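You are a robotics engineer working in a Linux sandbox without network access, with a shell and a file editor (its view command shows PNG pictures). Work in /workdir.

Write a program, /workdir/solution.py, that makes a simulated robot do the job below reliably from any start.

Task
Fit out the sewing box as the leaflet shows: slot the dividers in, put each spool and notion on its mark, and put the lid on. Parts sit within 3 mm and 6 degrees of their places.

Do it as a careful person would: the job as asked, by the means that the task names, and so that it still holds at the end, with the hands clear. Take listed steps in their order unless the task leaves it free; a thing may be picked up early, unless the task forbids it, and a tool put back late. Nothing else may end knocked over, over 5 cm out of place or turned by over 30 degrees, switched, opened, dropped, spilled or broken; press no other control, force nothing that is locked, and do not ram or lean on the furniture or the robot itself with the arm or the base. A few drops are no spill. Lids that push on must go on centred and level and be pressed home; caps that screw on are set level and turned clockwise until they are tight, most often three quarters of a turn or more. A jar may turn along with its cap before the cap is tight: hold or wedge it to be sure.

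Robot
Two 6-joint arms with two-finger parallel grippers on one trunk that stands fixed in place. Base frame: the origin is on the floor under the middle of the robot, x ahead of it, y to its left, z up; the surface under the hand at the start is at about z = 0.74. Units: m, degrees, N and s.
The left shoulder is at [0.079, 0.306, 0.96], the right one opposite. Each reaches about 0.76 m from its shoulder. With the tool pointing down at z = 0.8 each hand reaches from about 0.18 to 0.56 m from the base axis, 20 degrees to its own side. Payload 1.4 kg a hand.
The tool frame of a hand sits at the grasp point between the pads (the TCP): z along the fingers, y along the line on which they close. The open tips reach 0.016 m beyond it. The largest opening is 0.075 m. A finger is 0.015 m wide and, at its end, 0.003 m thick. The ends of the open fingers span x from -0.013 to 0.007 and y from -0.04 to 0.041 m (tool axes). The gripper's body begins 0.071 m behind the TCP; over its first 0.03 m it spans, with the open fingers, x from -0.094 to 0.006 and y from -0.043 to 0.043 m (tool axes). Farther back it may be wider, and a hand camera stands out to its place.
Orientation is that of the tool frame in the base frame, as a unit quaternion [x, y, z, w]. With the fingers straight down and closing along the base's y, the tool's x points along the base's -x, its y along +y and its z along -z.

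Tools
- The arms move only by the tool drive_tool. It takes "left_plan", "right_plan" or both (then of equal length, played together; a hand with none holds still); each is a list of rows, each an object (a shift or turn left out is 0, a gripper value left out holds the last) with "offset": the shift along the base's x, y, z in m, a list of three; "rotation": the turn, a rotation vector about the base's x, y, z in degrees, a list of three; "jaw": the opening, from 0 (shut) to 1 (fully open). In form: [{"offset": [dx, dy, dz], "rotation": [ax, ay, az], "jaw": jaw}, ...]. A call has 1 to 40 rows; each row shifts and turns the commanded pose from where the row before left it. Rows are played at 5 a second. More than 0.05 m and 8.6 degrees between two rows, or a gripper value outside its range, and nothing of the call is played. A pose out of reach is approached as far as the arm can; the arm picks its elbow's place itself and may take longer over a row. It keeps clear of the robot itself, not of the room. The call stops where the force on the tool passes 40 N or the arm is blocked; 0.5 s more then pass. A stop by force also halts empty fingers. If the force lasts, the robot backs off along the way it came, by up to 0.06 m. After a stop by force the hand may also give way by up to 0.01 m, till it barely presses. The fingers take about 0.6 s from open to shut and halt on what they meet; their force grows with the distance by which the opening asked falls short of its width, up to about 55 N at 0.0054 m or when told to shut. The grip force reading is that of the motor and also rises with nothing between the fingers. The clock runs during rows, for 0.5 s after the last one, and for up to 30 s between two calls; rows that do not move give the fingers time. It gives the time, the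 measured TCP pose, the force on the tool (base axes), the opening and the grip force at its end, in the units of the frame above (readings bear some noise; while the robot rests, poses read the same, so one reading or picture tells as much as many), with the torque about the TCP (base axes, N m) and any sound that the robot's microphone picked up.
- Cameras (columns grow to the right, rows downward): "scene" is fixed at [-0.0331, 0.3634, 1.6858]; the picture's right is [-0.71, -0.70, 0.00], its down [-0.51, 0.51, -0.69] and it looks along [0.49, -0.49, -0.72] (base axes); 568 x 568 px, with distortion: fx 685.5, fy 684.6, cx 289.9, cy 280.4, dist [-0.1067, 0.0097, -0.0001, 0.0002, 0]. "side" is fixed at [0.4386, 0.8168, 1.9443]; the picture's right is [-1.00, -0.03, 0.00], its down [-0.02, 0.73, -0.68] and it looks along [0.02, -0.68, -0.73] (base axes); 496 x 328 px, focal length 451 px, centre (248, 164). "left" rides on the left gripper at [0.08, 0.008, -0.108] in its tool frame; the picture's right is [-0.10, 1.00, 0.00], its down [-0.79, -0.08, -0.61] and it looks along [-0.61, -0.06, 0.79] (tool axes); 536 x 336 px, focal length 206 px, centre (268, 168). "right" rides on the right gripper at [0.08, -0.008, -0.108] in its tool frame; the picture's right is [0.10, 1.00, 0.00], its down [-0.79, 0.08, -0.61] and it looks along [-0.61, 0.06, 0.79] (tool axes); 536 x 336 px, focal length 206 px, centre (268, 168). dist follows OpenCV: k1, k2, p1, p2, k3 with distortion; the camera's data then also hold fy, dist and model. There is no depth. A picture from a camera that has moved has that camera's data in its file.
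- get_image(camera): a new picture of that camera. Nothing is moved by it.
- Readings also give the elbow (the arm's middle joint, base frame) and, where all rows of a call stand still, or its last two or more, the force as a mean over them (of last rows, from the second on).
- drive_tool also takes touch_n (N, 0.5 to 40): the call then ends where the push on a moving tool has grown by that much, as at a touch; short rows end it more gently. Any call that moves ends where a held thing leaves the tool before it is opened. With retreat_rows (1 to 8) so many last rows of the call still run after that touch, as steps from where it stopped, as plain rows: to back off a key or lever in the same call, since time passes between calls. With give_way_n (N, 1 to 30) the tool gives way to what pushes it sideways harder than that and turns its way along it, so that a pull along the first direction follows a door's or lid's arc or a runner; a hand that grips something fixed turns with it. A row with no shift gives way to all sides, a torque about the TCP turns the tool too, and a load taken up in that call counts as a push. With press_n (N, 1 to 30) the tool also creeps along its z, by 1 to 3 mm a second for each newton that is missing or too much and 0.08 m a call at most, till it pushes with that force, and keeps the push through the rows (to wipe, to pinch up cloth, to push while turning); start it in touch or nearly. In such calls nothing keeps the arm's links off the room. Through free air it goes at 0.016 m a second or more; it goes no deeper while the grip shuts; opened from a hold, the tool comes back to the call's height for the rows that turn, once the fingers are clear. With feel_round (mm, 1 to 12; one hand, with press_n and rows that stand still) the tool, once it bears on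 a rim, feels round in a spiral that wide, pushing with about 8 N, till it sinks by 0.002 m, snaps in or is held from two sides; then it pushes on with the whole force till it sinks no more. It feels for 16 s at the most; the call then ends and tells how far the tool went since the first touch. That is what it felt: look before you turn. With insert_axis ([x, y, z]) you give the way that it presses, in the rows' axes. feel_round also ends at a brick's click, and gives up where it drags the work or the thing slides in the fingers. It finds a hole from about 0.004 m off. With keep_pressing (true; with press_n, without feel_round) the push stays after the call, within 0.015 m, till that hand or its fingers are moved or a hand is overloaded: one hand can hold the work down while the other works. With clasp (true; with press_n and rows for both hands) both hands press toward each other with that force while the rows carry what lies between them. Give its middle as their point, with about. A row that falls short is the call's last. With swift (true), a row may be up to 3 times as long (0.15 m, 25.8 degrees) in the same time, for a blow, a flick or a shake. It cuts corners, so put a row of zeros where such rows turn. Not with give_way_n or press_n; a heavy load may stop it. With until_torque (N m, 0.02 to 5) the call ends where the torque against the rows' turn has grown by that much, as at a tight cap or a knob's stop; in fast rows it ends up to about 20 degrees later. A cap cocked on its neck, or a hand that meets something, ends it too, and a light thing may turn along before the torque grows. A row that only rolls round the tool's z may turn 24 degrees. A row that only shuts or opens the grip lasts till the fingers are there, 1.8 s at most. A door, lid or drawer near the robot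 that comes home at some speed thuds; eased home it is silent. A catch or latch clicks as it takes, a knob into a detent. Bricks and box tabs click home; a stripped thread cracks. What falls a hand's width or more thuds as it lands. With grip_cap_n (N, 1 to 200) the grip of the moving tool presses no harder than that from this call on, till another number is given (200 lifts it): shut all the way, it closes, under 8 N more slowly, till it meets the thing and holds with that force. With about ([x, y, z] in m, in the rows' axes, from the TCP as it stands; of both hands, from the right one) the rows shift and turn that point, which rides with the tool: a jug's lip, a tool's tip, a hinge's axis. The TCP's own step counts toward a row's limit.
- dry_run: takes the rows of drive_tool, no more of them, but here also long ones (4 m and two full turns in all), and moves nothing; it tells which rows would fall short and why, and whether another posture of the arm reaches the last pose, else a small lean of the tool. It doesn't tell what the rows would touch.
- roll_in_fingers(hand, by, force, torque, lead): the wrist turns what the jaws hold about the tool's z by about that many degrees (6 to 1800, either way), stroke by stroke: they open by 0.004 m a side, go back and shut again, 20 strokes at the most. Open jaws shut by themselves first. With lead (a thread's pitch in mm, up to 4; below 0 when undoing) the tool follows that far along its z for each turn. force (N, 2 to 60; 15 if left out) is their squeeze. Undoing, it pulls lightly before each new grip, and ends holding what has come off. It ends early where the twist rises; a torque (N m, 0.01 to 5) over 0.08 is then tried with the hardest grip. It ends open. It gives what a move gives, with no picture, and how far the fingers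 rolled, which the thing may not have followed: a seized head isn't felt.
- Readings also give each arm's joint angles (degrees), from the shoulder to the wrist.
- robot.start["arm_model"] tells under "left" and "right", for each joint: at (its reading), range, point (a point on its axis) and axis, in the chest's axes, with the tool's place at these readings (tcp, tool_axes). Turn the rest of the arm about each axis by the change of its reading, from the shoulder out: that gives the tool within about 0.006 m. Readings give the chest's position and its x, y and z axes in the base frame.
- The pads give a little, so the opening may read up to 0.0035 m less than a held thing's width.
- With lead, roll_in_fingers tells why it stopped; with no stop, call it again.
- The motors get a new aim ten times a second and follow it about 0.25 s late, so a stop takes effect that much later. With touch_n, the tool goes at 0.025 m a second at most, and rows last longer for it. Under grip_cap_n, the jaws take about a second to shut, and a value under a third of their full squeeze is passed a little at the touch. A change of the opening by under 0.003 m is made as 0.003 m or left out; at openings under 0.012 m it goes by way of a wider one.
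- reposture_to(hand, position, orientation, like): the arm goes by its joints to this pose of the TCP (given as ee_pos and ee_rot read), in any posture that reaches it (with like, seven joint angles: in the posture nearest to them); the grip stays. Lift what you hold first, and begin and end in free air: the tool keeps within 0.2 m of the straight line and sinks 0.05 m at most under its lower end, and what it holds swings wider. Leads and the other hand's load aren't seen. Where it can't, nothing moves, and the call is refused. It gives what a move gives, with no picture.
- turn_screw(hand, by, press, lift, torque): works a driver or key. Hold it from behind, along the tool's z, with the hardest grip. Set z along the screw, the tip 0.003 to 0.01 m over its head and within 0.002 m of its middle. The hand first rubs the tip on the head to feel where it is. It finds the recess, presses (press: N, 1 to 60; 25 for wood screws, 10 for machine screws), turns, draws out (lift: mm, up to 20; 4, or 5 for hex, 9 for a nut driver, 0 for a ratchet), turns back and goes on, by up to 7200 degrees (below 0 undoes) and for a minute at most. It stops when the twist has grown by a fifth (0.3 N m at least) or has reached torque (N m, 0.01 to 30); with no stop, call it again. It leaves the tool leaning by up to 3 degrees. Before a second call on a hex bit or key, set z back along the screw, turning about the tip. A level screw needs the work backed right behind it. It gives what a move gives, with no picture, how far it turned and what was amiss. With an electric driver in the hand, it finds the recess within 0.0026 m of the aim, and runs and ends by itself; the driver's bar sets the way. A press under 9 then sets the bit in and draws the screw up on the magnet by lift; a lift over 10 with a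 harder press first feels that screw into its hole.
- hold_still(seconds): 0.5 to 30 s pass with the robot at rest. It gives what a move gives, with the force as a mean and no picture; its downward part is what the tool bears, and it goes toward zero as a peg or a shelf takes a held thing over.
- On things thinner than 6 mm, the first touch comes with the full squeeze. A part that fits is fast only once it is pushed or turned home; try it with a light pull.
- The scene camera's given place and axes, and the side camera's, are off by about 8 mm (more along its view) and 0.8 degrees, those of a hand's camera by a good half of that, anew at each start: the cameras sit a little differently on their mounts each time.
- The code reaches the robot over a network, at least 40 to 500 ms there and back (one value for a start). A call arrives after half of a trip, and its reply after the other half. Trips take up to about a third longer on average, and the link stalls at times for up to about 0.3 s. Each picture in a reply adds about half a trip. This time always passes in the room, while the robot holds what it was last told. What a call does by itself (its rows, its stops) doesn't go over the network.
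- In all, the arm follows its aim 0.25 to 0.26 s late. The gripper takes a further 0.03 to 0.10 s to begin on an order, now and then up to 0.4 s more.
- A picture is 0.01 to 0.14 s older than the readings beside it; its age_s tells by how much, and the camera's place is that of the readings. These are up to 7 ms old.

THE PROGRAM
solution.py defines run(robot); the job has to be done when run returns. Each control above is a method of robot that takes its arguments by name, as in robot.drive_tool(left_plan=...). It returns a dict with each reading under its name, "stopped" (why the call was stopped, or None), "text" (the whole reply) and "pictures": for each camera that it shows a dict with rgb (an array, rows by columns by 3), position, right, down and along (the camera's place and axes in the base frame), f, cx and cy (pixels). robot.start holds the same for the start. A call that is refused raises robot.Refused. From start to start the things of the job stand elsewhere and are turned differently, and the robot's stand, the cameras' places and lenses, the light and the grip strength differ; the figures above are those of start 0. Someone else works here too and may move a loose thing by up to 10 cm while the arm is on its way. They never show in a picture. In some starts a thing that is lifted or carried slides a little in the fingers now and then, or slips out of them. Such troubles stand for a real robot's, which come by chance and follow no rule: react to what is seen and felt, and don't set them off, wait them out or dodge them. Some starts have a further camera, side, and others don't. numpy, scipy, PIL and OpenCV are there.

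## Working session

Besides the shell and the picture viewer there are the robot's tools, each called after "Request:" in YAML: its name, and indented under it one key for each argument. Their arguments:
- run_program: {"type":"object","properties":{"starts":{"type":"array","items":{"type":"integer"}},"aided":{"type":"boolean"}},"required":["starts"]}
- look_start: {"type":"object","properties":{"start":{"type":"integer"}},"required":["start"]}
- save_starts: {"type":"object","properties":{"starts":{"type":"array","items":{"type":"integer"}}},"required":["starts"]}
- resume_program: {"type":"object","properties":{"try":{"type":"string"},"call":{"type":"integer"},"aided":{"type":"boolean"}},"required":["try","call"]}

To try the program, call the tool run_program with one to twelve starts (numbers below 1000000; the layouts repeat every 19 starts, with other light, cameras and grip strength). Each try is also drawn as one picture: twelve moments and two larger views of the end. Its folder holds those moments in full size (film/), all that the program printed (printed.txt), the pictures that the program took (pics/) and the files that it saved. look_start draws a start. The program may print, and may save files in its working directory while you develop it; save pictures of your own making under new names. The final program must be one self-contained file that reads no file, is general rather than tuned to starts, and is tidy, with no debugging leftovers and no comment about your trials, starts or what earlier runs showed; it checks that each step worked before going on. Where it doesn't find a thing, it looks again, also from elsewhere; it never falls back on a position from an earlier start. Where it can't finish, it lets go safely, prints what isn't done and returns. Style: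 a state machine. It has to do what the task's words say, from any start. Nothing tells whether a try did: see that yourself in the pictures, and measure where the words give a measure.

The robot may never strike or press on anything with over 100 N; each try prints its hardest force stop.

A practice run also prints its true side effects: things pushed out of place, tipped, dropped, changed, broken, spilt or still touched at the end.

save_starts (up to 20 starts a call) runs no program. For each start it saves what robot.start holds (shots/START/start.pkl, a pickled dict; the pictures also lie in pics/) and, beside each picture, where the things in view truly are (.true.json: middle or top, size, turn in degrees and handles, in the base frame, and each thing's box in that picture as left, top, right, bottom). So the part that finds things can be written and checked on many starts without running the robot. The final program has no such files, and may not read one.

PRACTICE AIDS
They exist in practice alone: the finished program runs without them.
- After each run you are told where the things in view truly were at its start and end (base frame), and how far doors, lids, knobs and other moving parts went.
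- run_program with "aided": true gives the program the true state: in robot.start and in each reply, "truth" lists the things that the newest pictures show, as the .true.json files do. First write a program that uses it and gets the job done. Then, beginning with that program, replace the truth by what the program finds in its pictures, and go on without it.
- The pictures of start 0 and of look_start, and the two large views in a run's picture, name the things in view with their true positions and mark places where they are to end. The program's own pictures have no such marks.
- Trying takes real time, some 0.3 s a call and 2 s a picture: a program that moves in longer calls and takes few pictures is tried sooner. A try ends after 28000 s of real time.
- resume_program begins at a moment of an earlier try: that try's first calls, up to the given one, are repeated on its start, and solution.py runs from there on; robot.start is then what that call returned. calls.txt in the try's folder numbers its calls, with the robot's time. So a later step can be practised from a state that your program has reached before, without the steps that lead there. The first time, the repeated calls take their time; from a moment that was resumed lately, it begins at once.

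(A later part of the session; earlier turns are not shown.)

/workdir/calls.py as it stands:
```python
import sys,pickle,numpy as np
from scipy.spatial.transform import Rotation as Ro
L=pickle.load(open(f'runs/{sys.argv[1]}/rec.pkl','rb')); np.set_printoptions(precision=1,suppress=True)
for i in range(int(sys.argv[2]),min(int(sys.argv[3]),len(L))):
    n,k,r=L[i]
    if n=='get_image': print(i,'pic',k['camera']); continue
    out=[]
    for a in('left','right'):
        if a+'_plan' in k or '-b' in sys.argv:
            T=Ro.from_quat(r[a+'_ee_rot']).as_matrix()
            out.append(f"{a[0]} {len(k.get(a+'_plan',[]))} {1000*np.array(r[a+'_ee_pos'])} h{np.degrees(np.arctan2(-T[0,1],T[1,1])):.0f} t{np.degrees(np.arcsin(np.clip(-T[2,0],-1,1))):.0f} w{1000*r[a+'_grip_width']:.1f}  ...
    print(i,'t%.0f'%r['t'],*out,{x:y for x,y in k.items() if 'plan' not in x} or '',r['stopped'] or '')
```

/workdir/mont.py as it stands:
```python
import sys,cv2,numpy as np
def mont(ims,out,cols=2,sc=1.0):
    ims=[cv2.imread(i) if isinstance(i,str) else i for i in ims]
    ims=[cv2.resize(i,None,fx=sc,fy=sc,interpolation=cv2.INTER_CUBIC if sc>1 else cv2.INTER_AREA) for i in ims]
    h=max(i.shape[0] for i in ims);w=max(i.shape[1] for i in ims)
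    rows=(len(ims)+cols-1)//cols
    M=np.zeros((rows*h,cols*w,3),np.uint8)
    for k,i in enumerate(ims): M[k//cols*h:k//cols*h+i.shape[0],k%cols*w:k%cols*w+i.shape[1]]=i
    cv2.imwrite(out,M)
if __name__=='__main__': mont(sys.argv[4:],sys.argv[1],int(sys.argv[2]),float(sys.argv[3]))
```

```bash
cd /workdir; cat src/s2_shapes.py; cat src/s4_vision.py
```

```text
# ------------------------------------------------------------------ shapes

def finger(side, sections):
    """A piece of a finger whose pad is at y = 0, from rows of (z, back, front, inner, outer)."""
    return Solid([([(x, side * y, z) for z, back, front, *ys in pair
                    for x in (back, front) for y in ys], 'black')
                  for pair in zip(sections, sections[1:])], step=3)


def sewing_box():
    hulls = [block((-105, 105), (-65, 65), (0, FLOOR), 'liner')]
    for s in (-1, 1):
        hulls += [block((-113, 113), (65.1 * s, 73 * s), (0, SHOULDER), 'walnut'),
                  block((105.1 * s, 113 * s), (-65.1, 65.1), (0, SHOULDER), 'walnut'),
                  block((-108.8, 108.8), (65.1 * s, 68.8 * s), (SHOULDER, LIP), 'walnut'),
                  block((105.1 * s, 108.8 * s), (-65.1, 65.1), (SHOULDER, LIP), 'walnut')]
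        for near, far in ((2.65, 6.2), (-2.65, -6.2)):
            hulls.append(block((101.3 * s, 105.1 * s), (near, far), (FLOOR, LIP), 'walnut'))
            hulls += [block((x + near, x + far), (61.2 * s, 65.1 * s), (FLOOR, LIP), 'walnut')
                      for x in (-CROSS_X, CROSS_X)]
    cones = turned([(FLOOR, 23.1, 5.4, 5.4, 'beech'), (23.1, 25.9, 5.4, 3.4, 'beech')],
                   THIMBLE_X, ROW_Y)
    cones += turned([(FLOOR, 25.5, 12.25, 12.25, 'beech'), (25.5, 25.55, 9, 9, 'hole')],
                    NEEDLES_X, ROW_Y)
    for colour, x in PEG_X.items():
        cones += turned([(FLOOR, FLOOR + 0.1, 13.6, 13.6, colour), (FLOOR, 34, 3, 3, 'beech'),
                         (34, 36, 3, 2, 'beech')], x, ROW_Y)
    return Solid(hulls, cones)


def divider(half, notches, notch_z):
    """A slat with bevelled lower corners, of which only `notch_z` is left at the notches."""
    cuts = [-half + 2] + [x + d for x in notches for d in (-2.7, 2.7)] + [half - 2]
    hulls = [block(cuts[k:k + 2], (-2, 2), notch_z if k % 2 else (0, 28), 'beech')
             for k in range(len(cuts) - 1)]
    for s in (-1, 1):
        end = [(half - 2, 0), (half, 2), (half, 28), (half - 2, 28)]
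        hulls.append(([(s * x, y, z) for x, z in end for y in (-2, 2)], 'beech'))
    return Solid(hulls, step=3)


def rack(rows):
    """The holder with dividers in it, given as (half length, place)."""
    return Solid([block((-45, 45), (-65, 65), (0, 13), 'beech')]
                 + [block((-half, half), (y - 2, y + 2), (4, 32), 'beech') for half, y in rows], step=5)


def spool(colour):
    return Solid(cones=turned([
        (-0.05, 0, 4, 4, 'hole'), (0, 2.95, 14.4, 14.4, 'beech'), (2.95, 3, 14.4, 14.4, 'ledge'),
        (3, 42, 13.4, 13.4, colour), (42, 42.05, 14.4, 14.4, 'ledge'),
        (42.05, 45, 14.4, 14.4, 'beech'), (45, 45.05, 4, 4, 'hole')]), step=3)


FLOOR, SHOULDER, LIP = 6.0, 25.5, 33.5
CROSS_X, ROW_Y, THIMBLE_X, NEEDLES_X = 35.7, 34.0, 56.1, 87.1
PEG_X = {'yellow': 16.3, 'pink': -16.3, 'blue': -55.1, 'teal': -87.6}
FINGERS = {side: finger(side, [(16, -6.1, 7, 0, 1.8), (4, -17.2, 7.3, 0, 3.85),
                               (-12.3, -29.1, 7.75, 0.4, 6.5), (-45, -58.5, 8.65, 2.4, 19.5)])
           for side in (-1, 1)}
KNUCKLES = {side: finger(side, [(-45, -59, 9, 2, 20.5), (-52, -66, 9.5, 2, 24.5),
                                (-70, -80, 10, 2, 25)]) for side in (-1, 1)}
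HAND = Solid([block((-94, 10), (-48, 48), (-101, -71), 'black'),
              block((-10, 10), (-45, 45), (-71, -57), 'black'),
              block((-80, -10), (-35, 35), (-250, -101), 'black'),
              block((-10, 70), (-12, 12), (-124, -112), 'black')], step=8)
CAMERA = Solid([block((-13, 13), (-13, 13), (-26, 0), 'black')], step=6)
HAND_CORNERS = np.array([(x, y, z) for side in (-1, 1) for x, y, z in (
    (7, 40 * side, 16), (-7, 40 * side, 16), (-94, 48 * side, -71), (70, 24 * side, -94),
    (100, 24 * side, -112))])
HAND_ENDS = np.array([(-94, -48, -71), (-94, 48, -71), (100, 0, -108)])
TRUNK = Solid([block((-150, 175), (-500, 500), (TABLE, 862), 'black'),
               block((-150, 125), (-400, 400), (862, 1300), 'black')], step=200)
BOX_SPACE = Solid([block((-113, 113), (-73, 73), (0, 36), 'walnut')], step=8)
BOARD = Solid([block((-155, 155), (-400, 400), (0, 7.9), 'beech'),
               block((-155, 155), (-400, 400), (7.9, 8), 'board')], step=10)
BOX = sewing_box()
RACK_ROWS = ((104.5, -42), (64.5, 0), (64.5, 42))
RACK, FULL_RACK = rack(()), rack(RACK_ROWS)
LID = Solid([block((-113, 113), (-73, 73), (0, 34.9), 'walnut'),
             block((-100.2, 100.2), (-50.1, 50.1), (34.9, 35), 'patch')],
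            turned([(35, 45, 7.7, 7.7, 'brass'), (45, 56, 11.7, 11.7, 'brass')]), step=5)
LONG_DIVIDER = divider(104.5, (-CROSS_X, CROSS_X), (0, 13.6))
SHORT_DIVIDER = divider(64.5, (0,), (14.6, 28))
NEEDLE_CASE = Solid(cones=turned([(0, 20.8, 7.5, 7.5, 'purple'), (20.8, 32, 8.2, 8.2, 'white'),
                                  (32, 46.4, 8.2, 8.2, 'purple')]), step=2.5)
THIMBLE = Solid(cones=turned([(0, 20.8, 9.2, 7.4, 'brass'), (20.8, 23.3, 7.4, 6, 'brass')]), step=2.5)
TIN = Solid(cones=turned([(0, 33.4, 18.4, 18.4, 'green'), (33.4, 42.9, 19.5, 19.5, 'steel'),
                          (42.9, 42.95, 16.4, 16.4, 'green')]), step=3)
TAPE = Solid(cones=turned([(0, 19, 19, 19, 'tape')]), step=3)
CUSHION = Solid(cones=turned([(0, 17.5, 22.4, 22.4, 'beech'), (17.5, 24, 21.7, 23.7, 'red'),
                              (24, 28, 23.7, 23.3, 'red'), (28, 34, 23.3, 21.2, 'red'),
                              (34, 39, 21.2, 16.7, 'red'), (39, 42, 16.7, 4, 'red')]), step=3)


# ------------------------------------------------------------------ seeing

# How much darker or lighter than expected one side of an edge may be, and the trust in that.
SHADOWS = {0: 1.0, -0.35: 0.8, 0.35: 0.8, -0.7: 0.6, 0.7: 0.6}


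class View:
    """One picture from a hand camera, with the arms' readings beside it."""

    def __init__(self, picture, arm, arms):
        self.arm = arm
        self.postures = {a: (a.joints, a.width) for a in arms}
        self.rgb = picture['rgb'].astype(np.float32)
        self.linear = (self.rgb / 255) ** 2.2
        self.focal = picture['f']
        self.centre = np.array([picture['cx'], picture['cy']]) - 0.5
        self.size = np.array(self.rgb.shape[1::-1])
        self.wobble = np.zeros(6)
        self.cast = None
        self.stage([])

    def stage(self, things):
        """Place the camera, the hands and the things as they are now believed to be."""
        self.tools = {arm: arm.pose(joints) for arm, (joints, _) in self.postures.items()}
        self.pose = self.tools[self.arm] @ self.arm.mount @ nudge(self.wobble)
        self.placed = {thing: (thing.solid, self.pose_of(thing)) for thing in things}
        self.backdrop = None
        for arm, (_, width) in self.postures.items():
            parts = arm.gripper(self.tools[arm], width)
            for k, part in enumerate(parts[:-1] if arm is self.arm else parts):
                self.placed[arm, k] = part

    def pose_of(self, thing):
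        if thing is None or thing in self.tools:
            return self.tools.get(thing, np.eye(4))
        return self.pose_of(thing.holder) @ thing.local

    def project(self, points):
        local = carry(inverse(self.pose), points)
        return local[:, :2] / np.maximum(local[:, 2:], 1.0) * self.focal + self.centre

    def within(self, pixels, margin=3):
        return ((pixels > margin) & (pixels < self.size - 1 - margin)).all(1)

    def rays(self, pixels):
        return unit(np.c_[(pixels - self.centre) / self.focal, np.ones(len(pixels))]) \
            @ self.pose[:3, :3].T

    def on_level(self, pixels, height):
        rays, eye = self.rays(pixels), self.pose[:3, 3]
        return eye + rays * (height - eye[2]) / np.minimum(rays[:, 2:], -1e-3)

    def trace(self, rays, placed=None):
        """Depth, paint and normal of what the models put along each ray."""
        eye = self.pose[:3, 3]
        depth = np.minimum((TABLE - eye[2]) / np.minimum(rays[:, 2], -1e-6), 3000.0)
        paint = np.zeros(len(rays), int)
        normal = np.tile(UP, (len(rays), 1))
        for solid, pose in self.placed.values() if placed is None else placed:
            middle = carry(pose, solid.middle) - eye
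            k = np.flatnonzero(middle @ middle - np.maximum(rays @ middle, 0) ** 2
                               < solid.radius ** 2)
            if len(k):
                d, p, n = solid.cast(carry(inverse(pose), eye), rays[k] @ pose[:3, :3])
                nearer = d < depth[k]
                k = k[nearer]
                depth[k], paint[k], normal[k] = d[nearer], p[nearer], n[nearer] @ pose[:3, :3].T
        return depth, paint, normal

    def colours(self, points):
        """The picture's colours at points, or None unless all of them are in plain view."""
        pixels, sight = self.project(points), points - self.pose[:3, 3]
        hidden = self.trace(unit(sight))[0] < np.linalg.norm(sight, axis=1) - 5
        if hidden.any() or not self.within(pixels).all():
            return None
        return cv2.remap(self.rgb, pixels[None].astype(np.float32), None, cv2.INTER_LINEAR)[0]

    def grid(self, step):
        return np.mgrid[step // 2:self.size[0]:step, step // 2:self.size[1]:step].reshape(2, -1).T

    def balance(self):
        """Estimate the picture's exposure and colour cast from the large surfaces."""
        pixels = self.grid(12)
        rays = self.rays(pixels)
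        depth, paint, normal = self.trace(rays)
        x, y, _ = (self.pose[:3, 3] + rays * depth[:, None]).T
        known = np.isin(paint, [PAINTS.index(p) for p in ('table', 'board', 'liner', 'patch')])
        known &= (normal[:, 2] > 0.9) & (x > 190) & (x < 700) & (y > -650) & (y < 380)
        casts = (tone(self.rgb[pixels[:, 1], pixels[:, 0]]) - TONE_UP[paint])[known]
        casts = casts[np.hypot(casts[:, 1], casts[:, 2]) < 0.35]
        self.cast = np.median(casts, 0) if len(casts) > 15 else np.zeros(3)

    def gain(self, points, expected, paint, margin):
        """How much better than the staged models surfaces at these points explain the picture.

        Gives the log likelihood ratios, and which points are in view and no
        more than `margin` behind what is staged.
        """
        if self.backdrop is None:
            pixels = self.grid(2)
            depth, behind, normal = self.trace(self.rays(pixels))
            tones = tone(cv2.blur(self.rgb, (3, 3))[pixels[:, 1], pixels[:, 0]]) - self.cast
            self.backdrop = depth, tones, likelihood(tones, shade(behind, normal), behind)
        depth, tones, known = self.backdrop
        pixels = self.project(points.reshape(-1, 3))
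        seen = self.within(pixels, 0).reshape(points.shape[:-1])
        index = np.where(seen, (((pixels / 2).astype(int)) @ (self.size[1] // 2, 1)).reshape(seen.shape), 0)
        seen &= np.linalg.norm(points - self.pose[:3, 3], axis=-1) < depth[index] + margin
        return seen * (likelihood(tones[index], expected, paint) - known[index]), seen

    def template(self, solid, pose, count):
        """Evenly spread points on what would show of a solid, with their tones and paints."""
        eye, middle = self.pose[:3, 3], carry(pose, solid.middle)
        plane = np.linalg.svd([middle - eye])[2][1:]
        grid = np.mgrid[-count:count + 1, -count:count + 1].reshape(2, -1).T
        rays = unit(middle - eye + grid @ plane * 1.1 * solid.radius / count)
        depth, paint, normal = solid.cast(carry(inverse(pose), eye), rays @ pose[:3, :3])
        k = np.isfinite(depth)
        return eye + rays[k] * depth[k, None], shade(paint[k], normal[k] @ pose[:3, :3].T), paint[k]

    def edges(self, key):
        """Those points on a placed solid's edges that should show as clean steps."""
        solid, pose = self.placed[key]
        eye = self.pose[:3, 3]
        local, along = solid.outline(carry(inverse(pose), eye))
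        points = carry(pose, local)
        pixels = self.project(points)
        k = np.flatnonzero(self.within(pixels) & ((points - eye) @ self.pose[:3, 2] > 15))
        far = np.linalg.norm(points[k] - eye, axis=1)
        k = k[self.trace((points[k] - eye) / far[:, None])[0] > far - 1.2]
        tangent = (self.project(points[k] + 0.1 * along[k] @ pose[:3, :3].T) - pixels[k]) * 10
        across = unit(tangent)[:, ::-1] * (-1, 1)
        beside = pixels[k] + np.array([-1.8, -0.3, 0.3, 1.8])[:, None, None] * across
        depth, paint, normal = self.trace(self.rays(beside.reshape(-1, 2)))
        tones = shade(paint, normal).reshape(4, -1, 3)
        logs = tones @ TONE_TO_LOG
        steps = np.linalg.norm(np.diff(logs, axis=0), axis=2)
        clean = (steps[1] > 0.18) & (np.maximum(steps[0], steps[2]) < 0.45 * steps[1])
        depth, paint = depth.reshape(4, -1)[1:3], paint.reshape(4, -1)[1:3]
        clean &= (paint[0] != paint[1]) | (normal.reshape(4, -1, 3)[1:3].prod(0).sum(1) < 0.6)
        own = depth < np.linalg.norm(points[k] - eye, axis=1) + 6
        own &= (paint != 0) | (paint[::-1] == 0)
        share = np.minimum(np.linalg.norm(tangent, axis=1) * solid.step / 4, 1)
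        share *= np.where((paint[0] == paint[1]) & own.all(0), 0.4, 1)
        found = dict(index=k, local=local[k], pixel=pixels[k], across=across, paint=paint.T,
                     tone=tones[1:3].transpose(1, 0, 2), own=own.T, contrast=logs[2] - logs[1],
                     share=share)
        return {name: value[clean] for name, value in found.items()}

    def match(self, edges, reach):
        """Search across each edge point; gives the offsets found and their weights."""
        pitch = max(0.5, reach / 12)
        half = int(round(max(1.0, reach / 5) / pitch))
        count = int(reach / pitch) + half + 1
        offsets = np.arange(-count, count + 1) * pitch
        across = edges['across']
        profile = 0
        for aside in np.array([-1, 0, 1]) * max(0.8, pitch):
            at = (edges['pixel'] + aside * across[:, ::-1] * (1, -1))[:, None] \
                + offsets[:, None] * across[:, None]
            profile = profile + cv2.remap(self.linear, at.astype(np.float32), None,
                                          cv2.INTER_CUBIC, borderMode=cv2.BORDER_REPLICATE) / 3
        total = np.cumsum(np.pad(np.maximum(profile, 1e-4), ((0, 0), (1, 0), (0, 0))), axis=1)
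        means = (total[:, half:] - total[:, :-half]) / half
        before, after = means[:, :-half], means[:, half:]
        offsets = (offsets[half - 1:-half] + offsets[half:len(offsets) - half + 1]) / 2
        wanted = np.linalg.norm(edges['contrast'], axis=1)[:, None]
        tones = [tone(255 * side ** (1 / 2.2)) for side in (before, after)]
        change = (tones[1] - tones[0]) @ TONE_TO_LOG
        contrast = np.max([trust * (change * unit(edges['contrast'] + shadow)[:, None]).sum(2)
                           for shadow, trust in SHADOWS.items()], 0)
        slope = np.linalg.norm((after - before) / (means.mean(1, keepdims=True) + 0.01), axis=2)
        odd = sum(edges['own'][:, s, None]
                  * oddness(tones[s] - self.cast, edges['tone'][:, s, None], edges['paint'][:, s, None])
                  for s in (0, 1)) / np.maximum(edges['own'].sum(1), 1)[:, None]
        likely = 1 / (1 + (odd / (20 if reach > 10 else 50)) ** 2)
        score = np.minimum(contrast, 0.4 * wanted) * likely * np.exp(-0.5 * (offsets / reach) ** 2)
        peak = (slope[:, 1:-1] >= slope[:, :-2]) & (slope[:, 1:-1] > slope[:, 2:])
        score = np.where(peak, score[:, 1:-1], 0)
        row, best = np.arange(len(score)), score.argmax(1)
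        a, b, c = (slope[row, best + k] for k in range(3))
        offset = offsets[best + 1] + pitch / 2 * (a - c) / np.minimum(a - 2 * b + c, -1e-9)
        weight = np.clip((contrast * likely)[row, best + 1] / 0.25, 0, 1) * (score[row, best] > 0.03)
        return np.where(weight > 0, offset, 0), weight


def fit(belief, views, things, keys, reaches, wobble=(0.4, 0.1)):
    """Adjust the belief until the edges of some models lie on those in the pictures.

    `keys` are things, or (arm, number) for fingers; the search across the
    edges narrows through `reaches` (pixels).  Gives per key how many edge
    points should be in view and which share of them is found in place.
    """
    size = len(belief.cov)
    prior = block_diag(np.linalg.inv(belief.cov), *[np.linalg.inv(spread(*wobble))] * len(views))
    total = np.r_[np.zeros(size), np.concatenate([view.wobble for view in views])]
    for reach in reaches:
        matches = []
        for view in views:
            view.stage(things)
            if view.cast is None or reach > 10:
                view.balance()
            matches.append({})
            for key in keys:
                edges = view.edges(key)
                if len(edges['index']):
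                    offset, edges['weight'] = view.match(edges, reach)
                    edges['found'] = edges['pixel'] + offset[:, None] * edges['across']
                    matches[-1][key] = edges
        for _ in range(3):
            info, pull = prior.copy(), prior @ total
            for number, (view, matched) in enumerate(zip(views, matches)):
                view.stage(things)
                moves = {arm: np.pad(arm.tool_twists(joints), ((0, 0), (0, 6 * len(views))))
                         for arm, (joints, _) in view.postures.items()}
                camera = moves[view.arm].copy()
                camera[:, view.arm.mount_slot] = twists(view.pose)
                camera[:, size + 6 * number:size + 6 * number + 6] = twists(view.pose)
                for key, edges in matched.items():
                    pose = view.placed[key][1]
                    move, link = -camera, key[0] if isinstance(key, tuple) else key
                    while isinstance(link, Thing):
                        move[:, link.slot] = twists(view.pose_of(link))
                        link = link.holder
                    move += moves.get(link, 0)
                    points = carry(pose, edges['local'])
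                    seen, across = carry(inverse(view.pose), points), edges['across']
                    edges['miss'] = ((view.project(points) - edges['found']) * across).sum(1)
                    slope = np.c_[across, -(across * seen[:, :2]).sum(1) / seen[:, 2]]
                    slope = (slope * view.focal / seen[:, 2:]) @ view.pose[:3, :3].T
                    slope = np.c_[slope, np.cross(points, slope)]
                    weight = edges['weight'] * edges['share'] / (0.3 + 0.25 * reach) ** 2 \
                        / (1 + (edges['miss'] / (0.3 + 0.3 * reach)) ** 2) ** 2
                    info += move.T @ (slope.T * weight @ slope) @ move
                    pull += move.T @ (slope.T @ (weight * edges['miss']))
            step = -np.linalg.solve(info, pull)
            total += step
            belief.correct(step)
            for view, shake in zip(views, total[size:].reshape(-1, 6)):
                view.wobble = shake.copy()
    cov = np.linalg.inv(info)[:size, :size]
    belief.cov = (cov + cov.T) / 2
    quality = {}
    for key in keys:
        sets = [matched[key] for matched in matches if key in matched]
        count = sum(edges['share'].sum() for edges in sets)
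        good = sum(edges['share'] @ ((edges['weight'] > 0) & (abs(edges['miss']) < 0.8))
                   for edges in sets)
        quality[key] = (count, good / max(count, 1e-9))
    for view, matched in zip(views, matches):
        view.stage(things)
        view.matched = matched
    return quality
```

```bash
cd /workdir; cat show.py | head -40; python3 calls.py 029_start208 349 372 | cut -c1-200; grep -n "" runs/029_start208/log.txt | sed -n '300,330p' | cut -c1-200; cat dev.py | head -80
```

```text
"""show.py RUN OUT COLS SCALE [crop x0,y0,x1,y1 | -] idx... (idx: first picture at or after call; prefix n = no dots)"""
import sys,pickle,cv2,numpy as np,rp
from mont import mont
run,out,cols,sc,crop=sys.argv[1:6]; sc=float(sc); f=rp.folder(run)
A=pickle.load(open(f+'/rec.pkl','rb')); D=pickle.load(open(f+'/draw.pkl','rb')); ims=[]
for a in sys.argv[6:]:
    i=int(a.lstrip('n'))
    while A[i][0]!='get_image': i+=1
    cam=A[i][1]['camera']; rgb=rp.unpack(A[i][2])['pictures'][cam]['rgb']
    im=cv2.resize((255*(rgb[...,::-1]/255)**.75).astype(np.uint8),None,fx=sc,fy=sc,interpolation=cv2.INTER_CUBIC)
    if D.get(i) is not None and a[0]!='n':
        for x,y,c in D[i]: cv2.circle(im,(int((x+.5)*sc*16-8),int((y+.5)*sc*16-8)),13,[(255,0,255),(0,255,0),(0,0,255)][int(c)],-1,cv2.LINE_AA,4)
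    if crop!='-':
        c=[int(int(v)*sc) for v in crop.split(',')]; im=im[c[1]:c[3],c[0]:c[2]].copy()
    cv2.putText(im,f'{i} {cam}',(4,14),0,.5,(0,0,255)); ims.append(im)
mont(ims,out,int(cols))
349 pic left
350 t758 l 4 [490.  277.9 786.7] h-7 t7 w44.4 F[ 1.  -0.8 -0.1]  
351 t760 l 6 [491.6 277.8 790.1] h-7 t7 w28.0 F[0.2 1.1 0.2] {'grip_cap_n': 25} 
352 t763 l 9 [492.5 277.7 819.5] h-7 t7 w28.0 F[-0.2 -0.5 -0.4]  
353 t765 l 5 [492.4 277.6 857.9] h-7 t7 w28.0 F[ 0.5  0.6 -0.6]  
354 pic left
355 t772 l 32 [276.  -43.1 848.4] h-75 t9 w28.0 F[ 1.3  0.1 -0.2]  
356 pic left
357 t775 l 5 [272.2 -40.  828.1] h-76 t9 w28.0 F[-0.1  0.3  0.2]  
358 pic left
359 t778 l 8 [272.3 -40.1 821. ] h-76 t9 w28.0 F[0.5 1.1 4.2]  
360 pic left
361 t780 l 7 [272.7 -40.2 820.2] h-76 t9 w28.0 F[-0.2  0.7 10.6]  
362 t782 l 3 [272.7 -40.1 820.9] h-76 t9 w28.0 F[ 0.9 -0.3 -0.5]  
363 t783 l 4 [274.5 -39.3 829.3] h-76 t8 w28.0 F[-0.5  0.1 -1.3]  
364 pic left
365 t786 l 4 [272.9 -39.6 830.3] h-76 t9 w28.0 F[ 0.5  0.  -0.6]  
366 pic left
367 t795 l 38 [273.8 -38.5 820.9] h-75 t9 w28.0 F[-0.1  1.   3.8]  
368 pic left
369 t798 l 7 [272.8 -39.2 820.3] h-75 t9 w28.0 F[-1.4  1.4  9.4]  
370 t799 l 3 [274.  -38.9 820.9] h-75 t9 w28.0 F[-0.6  0.9  0.2]  
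371 t800 l 4 [273.2 -39.  829.6] h-76 t9 w28.0 F[ 0.5 -0.1 -0.9]  
300:   plan blue spool final 0.02 ('left', 44.8, array([-1. ,  0.3, 42.9]), 10)
301:[343 t=745] APPROACH blue spool
302:     look [('blue spool', 95, 0.87)]
303:     look [('blue spool', 130, 0.75)]
304:     look [('blue spool', 145, 0.69)]
305:[349 t=756] GRASP blue spool
306:   grasp miss [-0.7 -0.1  0.8]
307:   width 28.0 28.8 26.0
308:     look [('blue spool', 131, 0.75)]
309:[354 t=765] CARRY blue spool
310:[355 t=772] LINE_UP blue spool
311:     look [('box', 251, 0.84), ('blue spool', 115, 0.59)]
312:   seen [ 3.9  2.2 54.   3.9  2.2 54. ] [ 1.3  0.1 -0.2]
313:   centred [-0.7  0.6 33.9 -0.7  0.6 33.9]
314:     look [('box', 212, 0.76), ('blue spool', 112, 0.74)]
315:   seen [ 0.3  0.5 32.8  0.3  0.5 32.8] [-0.1  0.3  0.2]
316:[358 t=775] INSERT blue spool
317:     look [('box', 204, 0.8), ('blue spool', 104, 0.78)]
318:   seen [ 0.4 -0.8 25.3  0.4 -0.8 25.3] [0.5 1.1 4.2]
319:[360 t=778] LOWER blue spool
320:[363 t=783] LINE_UP blue spool
321:     look [('box', 214, 0.76), ('blue spool', 109, 0.79)]
322:   seen [ 1.   1.5 32.9  1.   1.5 32.9] [-0.5  0.1 -1.3]
323:   centred [ 0.8 -0.5 34.   0.8 -0.5 34. ]
324:     look [('box', 213, 0.76), ('blue spool', 109, 0.78)]
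325:   seen [ 0.9 -0.4 33.7  0.9 -0.4 33.7] [ 0.5  0.  -0.6]
326:[366 t=786] INSERT blue spool
327:     look [('box', 209, 0.79), ('blue spool', 99, 0.76)]
328:   seen [ 0.2  1.6 24.7  0.2  1.6 24.7] [-0.1  1.   3.8]
329:[368 t=795] LOWER blue spool
330:[371 t=800] LINE_UP blue spool


# ---- development wrapper
import pickle as _pickle, traceback as _tb, time as _time
def wrap(angle): return (angle + np.pi) % (2 * np.pi) - np.pi
class _Log:
    verbose=False; stop=None; rec=None; lines=[]
    def __call__(s,*a):
        s.lines.append(' '.join(map(str,a)))
        if s.rec is None or getattr(s.rec,'offline',False) is True: print(*a)
    def fine(s,*a):
        if s.verbose: print(*a)
    def state(s,job,st):
        s.job=job; r=getattr(job.rig,'reply',None) or {}
        s(f'[{len(s.rec.log)-1} t={r.get("t",0):.0f}]',st.name,job.move.thing.name if job.move and st.name not in('CHOOSE','SEARCH','FINISH') else '')
        if STOP and STOP(job,st): raise KeyboardInterrupt
LOG=_Log(); STOP=None; _DRAW={}
_look=Scene.look
def _drawlook(s,arms,focus=()):
    V=_look(s,arms,focus); n=len(LOG.rec.log)-len(V)
    for i,v in enumerate(V):
        P=[np.c_[v.project(carry(v.placed[k][1],e['local'])),np.where(e['weight']==0,0,np.where(abs(e['miss'])<.8,1,2))] for k,e in v.matched.items() if k in v.placed]
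        _DRAW[n+i]=np.vstack(P).astype(np.float32) if P else None
    return V
Scene.look=_drawlook
class _Rec:
    offline=False
    def __init__(s,robot):
        s.r=robot; s.Refused=robot.Refused; s.start=robot.start; s.log=[('start',{},s.pack(robot.start))]
    def pack(s,r):
        r=dict(r); r['pictures']={k:dict(p,rgb=cv2.imencode('.png',p['rgb'])[1]) for k,p in (r.get('pictures') or {}).items()}; return r
    def __getattr__(s,n):
        def call(**k):
            r=getattr(s.r,n)(**k); s.log.append((n,k,s.pack(r)))
            if r.get('stopped') or 'out of reach' in r['text']: LOG('   !!',r.get('stopped'),[l[:150] for l in r['text'].split('\n') if not l.startswith(('left_','right_','chest','t:','left joints','right joints'))])
            else:
                x=[l[:150] for l in r['text'].split('\n') if not l.startswith(('left_','right_','chest','t:','left joints','right joints','taken'))]
                if x: LOG('   !!',x)
            return r
        return call
_run=run
def run(robot):
    np.set_printoptions(precision=1,suppress=True,linewidth=170)
    if getattr(robot,'offline',False) is True: LOG.rec=robot; return _run(robot)
    LOG.rec=rec=_Rec(robot)
    try: _run(rec)
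    except KeyboardInterrupt: pass
    except Exception: LOG(_tb.format_exc()); print(_tb.format_exc()[-400:])
    finally: _pickle.dump(_DRAW,open('draw.pkl','wb')); _pickle.dump(rec.log,open('rec.pkl','wb')); open('log.txt','w').write('\n'.join(LOG.lines)+'\n')
```

```bash
cd /workdir; python3 show.py 029_start208 v/a.png 2 3.5 150,40,390,260 n358 358 n360 360
```

```text
(no output)
```

View /workdir/v/a.png

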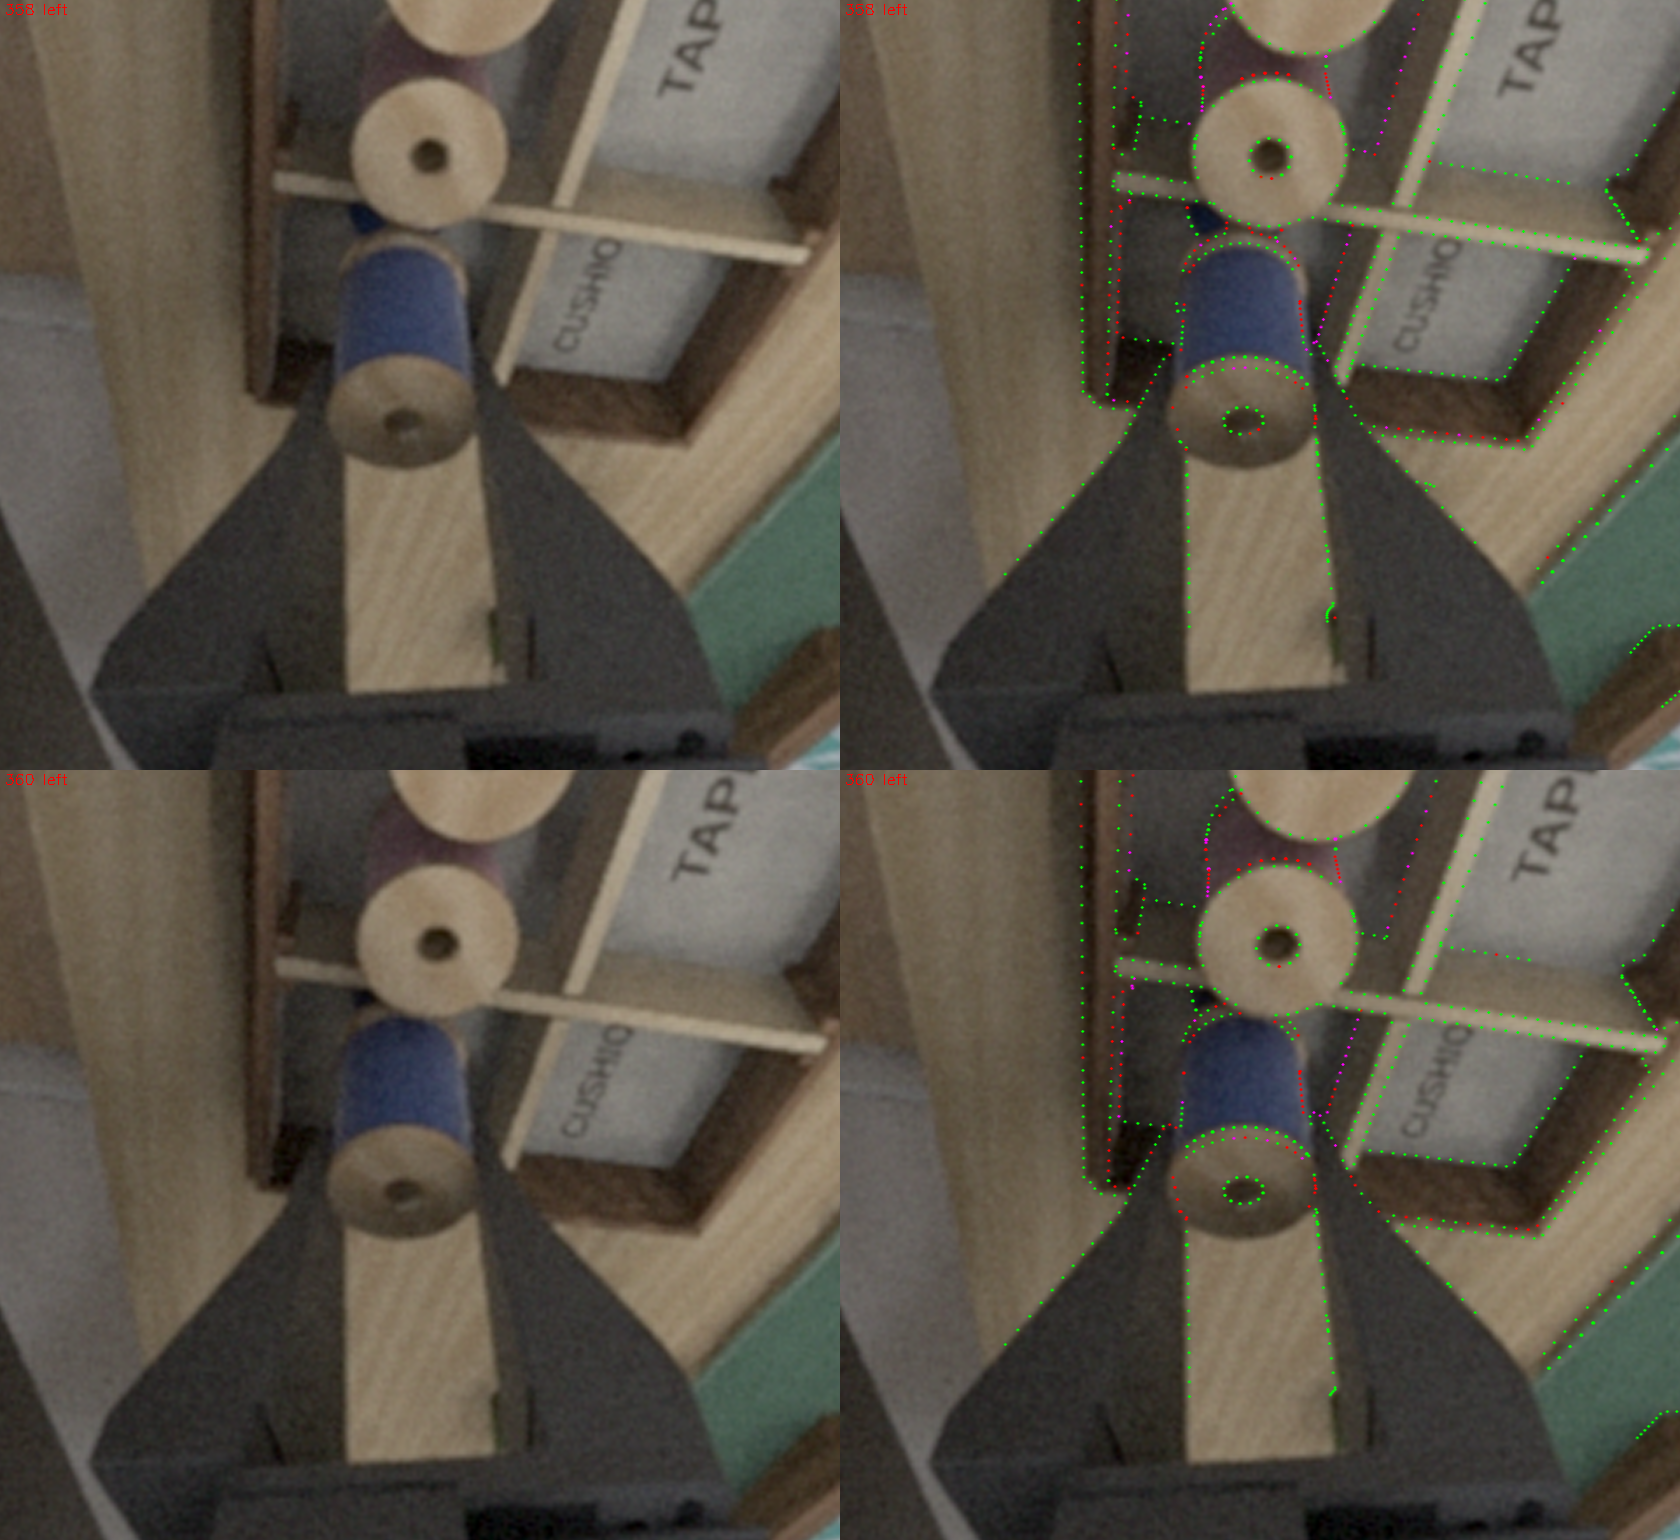

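```bash
cd /workdir; cat rerun.py; cat rp.py; cat bench_make.py | head -50; cat src/s3_model.py
```

```text
"""replay solution.py offline on a recorded run, collecting the views"""
import sys,rp,types,numpy as np
def rerun(run,path='solution.py',hook=None,keep=False):
    M=types.ModuleType('sol'); exec(compile(open(path).read(),path,'exec'),M.__dict__); V=[]
    p0=M.Rig.picture
    def pic(s,a):
        v=p0(s,a)
        if keep: V.append(v)
        return v
    M.Rig.picture=pic
    if hook: hook(M)
    try: M.run(rp.Replay(run))
    except rp.Done as e: print('replay:',e)
    return M,V
import pickle,glob,cv2,numpy as np,json
np.set_printoptions(precision=2,suppress=True,linewidth=170)
def unpack(r):
    r=dict(r); r['pictures']={k:dict(p,rgb=cv2.imdecode(p['rgb'],1)) for k,p in r.get('pictures',{}).items()}; return r
def folder(run): return sorted(glob.glob(f'/workdir/runs/*{run}'))[-1]
class Done(BaseException): pass
class Replay:
    offline=True
    class Refused(Exception): pass
    def __init__(s,run):
        s.all=pickle.load(open(folder(run)+'/rec.pkl','rb')); s.start=unpack(s.all[0][2]); s.i=0
    @property
    def log(s): return s.all[:s.i+1]
    def __getattr__(s,n):
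        def call(**k):
            s.i+=1
            if s.i>=len(s.all): raise Done('end')
            if s.all[s.i][0]!=n or (n=='get_image' and k!=s.all[s.i][1]): raise Done(f'diverged at {s.i}')
            return unpack(s.all[s.i][2])
        return call
def start(i): return pickle.load(open(f'/workdir/shots/{i}/start.pkl','rb'))
"""bench_make.py RUN: replay with the run's own program and save the belief before and after each look"""
import sys,pickle,io,contextlib,numpy as np,rp,time
from rerun import rerun
run=sys.argv[1]; out=[]
def dump(s):
    b=s.belief
    return dict(cov=b.cov.astype(np.float64).copy(),arms=[dict(errors=a.errors.copy(),mount=a.mount.copy(),joints=a.joints.copy(),width=a.width,held=a.held and a.held.name,force=a.force) for a in s.rig.arms],
      things={t.name:(None if t.local is None else t.local.copy(),t.holder and t.holder.name) for t in s.all})
def hook(M):
    l0=M.Scene.look
    def look(s,arms,focus=()):
        e=dict(before=dump(s),focus=[t.name for t in focus],first=s.rig.robot.i+1,arms=[a.name for a in arms],state=[l for l in M.LOG.lines if l.startswith('[')][-1]); 
        V=l0(s,arms,focus); e['after']=dump(s); e['wobble']=[v.wobble for v in V]; out.append(e); return V
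    M.Scene.look=look
t=time.time()
with contextlib.redirect_stdout(io.StringIO()):
    try: rerun(run,rp.folder(run)+'/solution.py',hook)
    except Exception as e: pass
pickle.dump(out,open(f'v/bench_{run}.pkl','wb')); print(run,len(out),out[-1]['state'],'%.0fs'%(time.time()-t))
# ----------------------------------------------------- what the robot believes

class Belief:
    """The joint covariance of the errors of everything that is estimated."""

    def __init__(self):
        self.cov = np.zeros((0, 0))
        self.members = []

    def enrol(self, member, cov):
        self.members.append(member)
        self.cov = block_diag(self.cov, cov)
        return slice(len(self.cov) - len(cov), len(self.cov))

    def reset(self, slot, cov):
        self.cov[slot, :] = self.cov[:, slot] = 0
        self.cov[slot, slot] = cov

    def loosen(self, slot, cov):
        self.cov[slot, slot] += cov

    def correct(self, step):
        for member in self.members:
            member.correct(step[member.slot])

    def snapshot(self):
        return self.cov.copy(), [dict(vars(member)) for member in self.members]

    def restore(self, snapshot):
        self.cov = snapshot[0].copy()
        for member, state in zip(self.members, snapshot[1]):
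            vars(member).update(state)


class Arm:
    """An arm's readings, its last command and its calibration.

    The true joint angles are the read ones plus offsets, plus sag under
    gravity, plus a play that changes as the joints move.  The shoulder's
    place and lean and the links' lengths have small errors, too.
    """

    PLAY = np.array([0.14, 0.06, 0.06, 0.1, 0.12, 0.12]) * DEG
    # Offsets (6), sag (4), play (6), shoulder's place (3) and lean (2), lengths (3).
    USUAL = np.r_[np.zeros(6), np.array([0.6, -0.1, 0.35, 2.1]) * DEG, np.zeros(6),
                  -1, 0, -1.8, 0, -0.9 * DEG, -1.4, -0.85, -0.85]
    DOUBT = np.r_[np.array([0.7, 0.3, 0.3, 3.8, 1.8, 3, 0.15, 0.15, 0.15, 0.4]) * DEG, PLAY,
                  2, 2, 2.5, 0.2 * DEG, 0.4 * DEG, 2, 2, 2]

    def __init__(self, name, belief, start):
        self.name, self.belief = name, belief
        self.side = 1 if name == 'left' else -1
        self.shoulder = np.array([60.0, 300.0 * self.side, 960.0])
        self.errors = self.USUAL
        picture = start['pictures'][name]
        axes = np.array([picture['right'], picture['down'], picture['along']]).T
        axes = Rotation.from_matrix(self.pose_read(start)[:3, :3].T @ axes).as_matrix()
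        self.mount = frame((80, 8 * self.side, -108), axes)
        # The offsets turn the tool but leave its place right in the middle of its range.
        middle = tool_pose((450, 290 * self.side, 940), 0)
        _, points, axes = chain(self.shoulder, solve_joints(self.shoulder, middle))
        root = np.diag(self.DOUBT)
        root[16:19, :6] = 0.9 * np.cross(axes, points - middle[:3, 3]).T * self.DOUBT[:6]
        self.slot = belief.enrol(self, block_diag(root @ root.T, spread((3.3, 3.3, 6.5), 0.35)))
        self.play = slice(self.slot.start + 10, self.slot.start + 16)
        self.mount_slot = slice(self.slot.stop - 6, self.slot.stop)
        self.home = tool_pose((280, 380 * self.side, 950), 0, 8 * DEG)
        self.held = None
        self.sag = np.zeros(6)
        self.aim = self.pose_read(start)
        self.joints = solve_joints(self.shoulder, self.aim)
        self.read(start)

    def pose_read(self, reply):
        return frame(1000 * np.array(reply[self.name + '_ee_pos']),
                     Rotation.from_quat(reply[self.name + '_ee_rot']).as_matrix())

    def read(self, reply):
        """Take over new readings; the play is forgotten as far as the joints moved."""
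        joints = solve_joints(self.shoulder, self.pose_read(reply))
        joints = self.joints if joints is None else joints
        moved = abs(joints - self.joints)
        self.forget_play(np.exp(-moved.max() / (20 * DEG) - np.minimum(moved / (2 * DEG), 0.25)))
        self.joints = joints
        self.width = 1000 * reply[self.name + '_grip_width']
        self.force = np.array(reply[self.name + '_force'])

    def forget_play(self, keep=np.zeros(6), scale=1.0):
        """Keep only a share of what is known of each joint's play, which grows under a load."""
        play = self.PLAY * (scale if self.held is None else max(scale, self.held.heft))
        cov = self.belief.cov
        cov[self.play, :] *= keep[:, None]
        cov[:, self.play] *= keep
        self.belief.loosen(self.play, np.diag((1 - keep ** 2) * play ** 2))
        self.errors = self.errors * np.r_[np.ones(10), keep, np.ones(8)]

    def correct(self, step):
        self.errors = self.errors + step[:-6]
        self.mount = self.mount @ nudge(step[-6:])

    def bending(self, joints):
        """Matrices that turn the errors into joint angles and into a twist of the arm."""
        tool, points, axes = chain(self.shoulder, joints)
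        weight = carry(tool, np.array([-40.0, 0.0, -130.0])) - points
        levers = (axes[:, 1] * weight[:, 0] - axes[:, 0] * weight[:, 1])[1:5] / (400, 250, 100, 100)
        angles = np.hstack([np.eye(6), np.eye(6)[:, 1:5] * levers, np.eye(6), np.zeros((6, 8))])
        twist = np.zeros((6, 24))
        twist[:5, 16:21] = np.eye(5)
        x, y, z = self.shoulder
        twist[:3, 19:21] = (0, -z), (z, 0), (-y, x)
        twist[:3, 21:] = unit(points[2:5] - points[1:4]).T
        return angles, twist

    def pose(self, joints=None):
        """The true pose of the tool."""
        joints = self.joints if joints is None else joints
        angles, twist = self.bending(joints)
        return nudge(twist @ self.errors) @ chain(self.shoulder, joints + angles @ self.errors)[0]

    def tool_twists(self, joints):
        """Base-frame twists of the tool per error in the belief."""
        angles, twist = self.bending(joints)
        _, points, axes = chain(self.shoulder, joints + angles @ self.errors)
        out = np.zeros((6, len(self.belief.cov)))
        out[:, self.slot][:, :-6] = np.c_[np.cross(points, axes), axes].T @ angles + twist
        return out

    def joints_for(self, pose, rounds=3):
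        """The readings at which the tool truly has this pose, or None."""
        angles, twist = self.bending(self.joints)
        for left in range(rounds, 0, -1):
            true = solve_joints(self.shoulder, inverse(nudge(twist @ self.errors)) @ pose)
            if true is None:
                return None
            joints = true - angles @ self.errors
            if left > 1:
                angles, twist = self.bending(joints)
        return joints

    def strain(self, pose):
        """How awkward a pose is: 0 for an easy one, infinite beyond the joints' limits."""
        joints = self.joints_for(pose, 2) if pose[1, 3] * self.side > -200 else None
        if joints is None:
            return np.inf
        slack = min((joints - JOINT_LOW).min(), (JOINT_HIGH - joints).min())
        if slack < 2 * DEG:
            return np.inf
        return 1.5 * max(0, 1 - slack / (20 * DEG)) ** 2 + 0.12 * joints[4:] @ joints[4:]

    def gripper(self, tool, width):
        """The placed solids of the hand."""
        jaws = [(solids[side], tool @ frame((0, side * width / 2, 0)))
                for solids in (FINGERS, KNUCKLES) for side in (-1, 1)]
        return jaws + [(HAND, tool), (CAMERA, tool @ self.mount)]


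class Thing:
    """A rigid thing; its pose is in the base frame, or in that of what holds it.

    It is sought by its `paints` and near the poses `clues`, in the orientations
    `rests`, and is taken to be in place while at least the share `crisp` of its
    edges shows.  An arm that holds it has `heft` times its usual play.
    """

    def __init__(self, name, solid, belief, paints='', rests=(), crisp=0.48, heft=1.0):
        self.name, self.solid, self.belief = name, solid, belief
        self.paints, self.rests, self.crisp, self.heft = paints, rests, crisp, heft
        self.local = None
        self.holder = None
        self.clues = []
        self.slot = belief.enrol(self, spread(1, 1))

    def correct(self, step):
        if self.local is not None:
            self.local = self.local @ nudge(step)

    def pose(self):
        return self.local if self.holder is None else self.holder.pose() @ self.local

    def centre(self):
        return carry(self.pose(), self.solid.middle)

    def doubt(self, shift, turn):
        """A covariance from deviations along the axes of the base or of the holder."""
        axes = block_diag(self.local[:3, :3], self.local[:3, :3])
        return axes.T @ spread(shift, turn) @ axes

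    def put(self, pose, shift, turn, holder=None):
        self.holder = holder
        self.local = pose if holder is None else inverse(holder.pose()) @ pose
        self.belief.reset(self.slot, self.doubt(shift, turn))

    def loosen(self, shift, turn):
        self.belief.loosen(self.slot, self.doubt(shift, turn))
```

```bash
cd /workdir; export OMP_NUM_THREADS=1 OPENBLAS_NUM_THREADS=1; ls v/bench_* | tr '\n' ' '; cat bench.py; (for r in 204 206 207; do python3 bench_make.py 029_start$r; done) & (for r in 208 209 201; do python3 bench_make.py 029_start$r; done); wait
```

```text
v/bench_015_start0.pkl v/bench_015_start1.pkl v/bench_015_start2.pkl v/bench_015_start5.pkl v/bench_016_start16.pkl v/bench_016_start17.pkl v/bench_016_start3.pkl v/bench_016_start4.pkl v/bench_017_start12.pkl v/bench_017_start14.pkl v/bench_017_start15.pkl v/bench_017_start18.pkl v/bench_017_start9.pkl v/bench_018_start6.pkl v/bench_018_start8.pkl v/bench_019_start44.pkl v/bench_019_start60.pkl import pickle,rp,numpy as np,copy,types
def load(path='lib.py'):
    M=types.ModuleType('sol'); exec(compile(open(path).read(),path,'exec'),M.__dict__); M.LOG.rec=types.SimpleNamespace(offline=False,log=[]); M.Scene.look=M._look; return M
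class Bench:
    def __init__(s,M,run):
        s.M=M; s.run=run; s.R=rp.Replay(run); s.E=pickle.load(open(f'/workdir/v/bench_{run}.pkl','rb')); s.job=M.Job(s.R); s.scene=s.job.scene; s.rig=s.job.rig
        s.named={t.name:t for t in s.scene.all+s.rig.arms}; s.scene.rack.solid=M.RACK
    def set(s,e,when='before'):
        d=e[when]; s.scene.belief.cov=d['cov'].copy()
        for a,x in zip(s.rig.arms,d['arms']):
            a.errors,a.mount,a.joints,a.width,a.held,a.force=x['errors'],x['mount'],x['joints'],x['width'],s.named.get(x['held']),x['force']
        for n,(l,h) in d['things'].items(): s.named[n].local,s.named[n].holder=l,s.named.get(h)
        s.R.i=e['first']-1
        return [s.named[n] for n in e['arms']],[s.named[n] for n in e['focus']]
    def views(s,e):
        s.R.i=e['first']-1
        return [s.rig.picture(s.named[n]) for n in e['arms']]
    def at(s,i): return [e for e in s.E if e['first']<=i][-1]
029_start204 187 [651 t=1358] CHECK lid 129s
029_start208 212 [728 t=1499] CHECK lid 150s
029_start206 156 [534 t=1082] CHECK lid 112s
029_start209 155 [556 t=1105] CHECK lid 107s
029_start207 161 [570 t=1185] CHECK lid 109s
029_start201 153 [508 t=1083] CHECK lid 104s
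```

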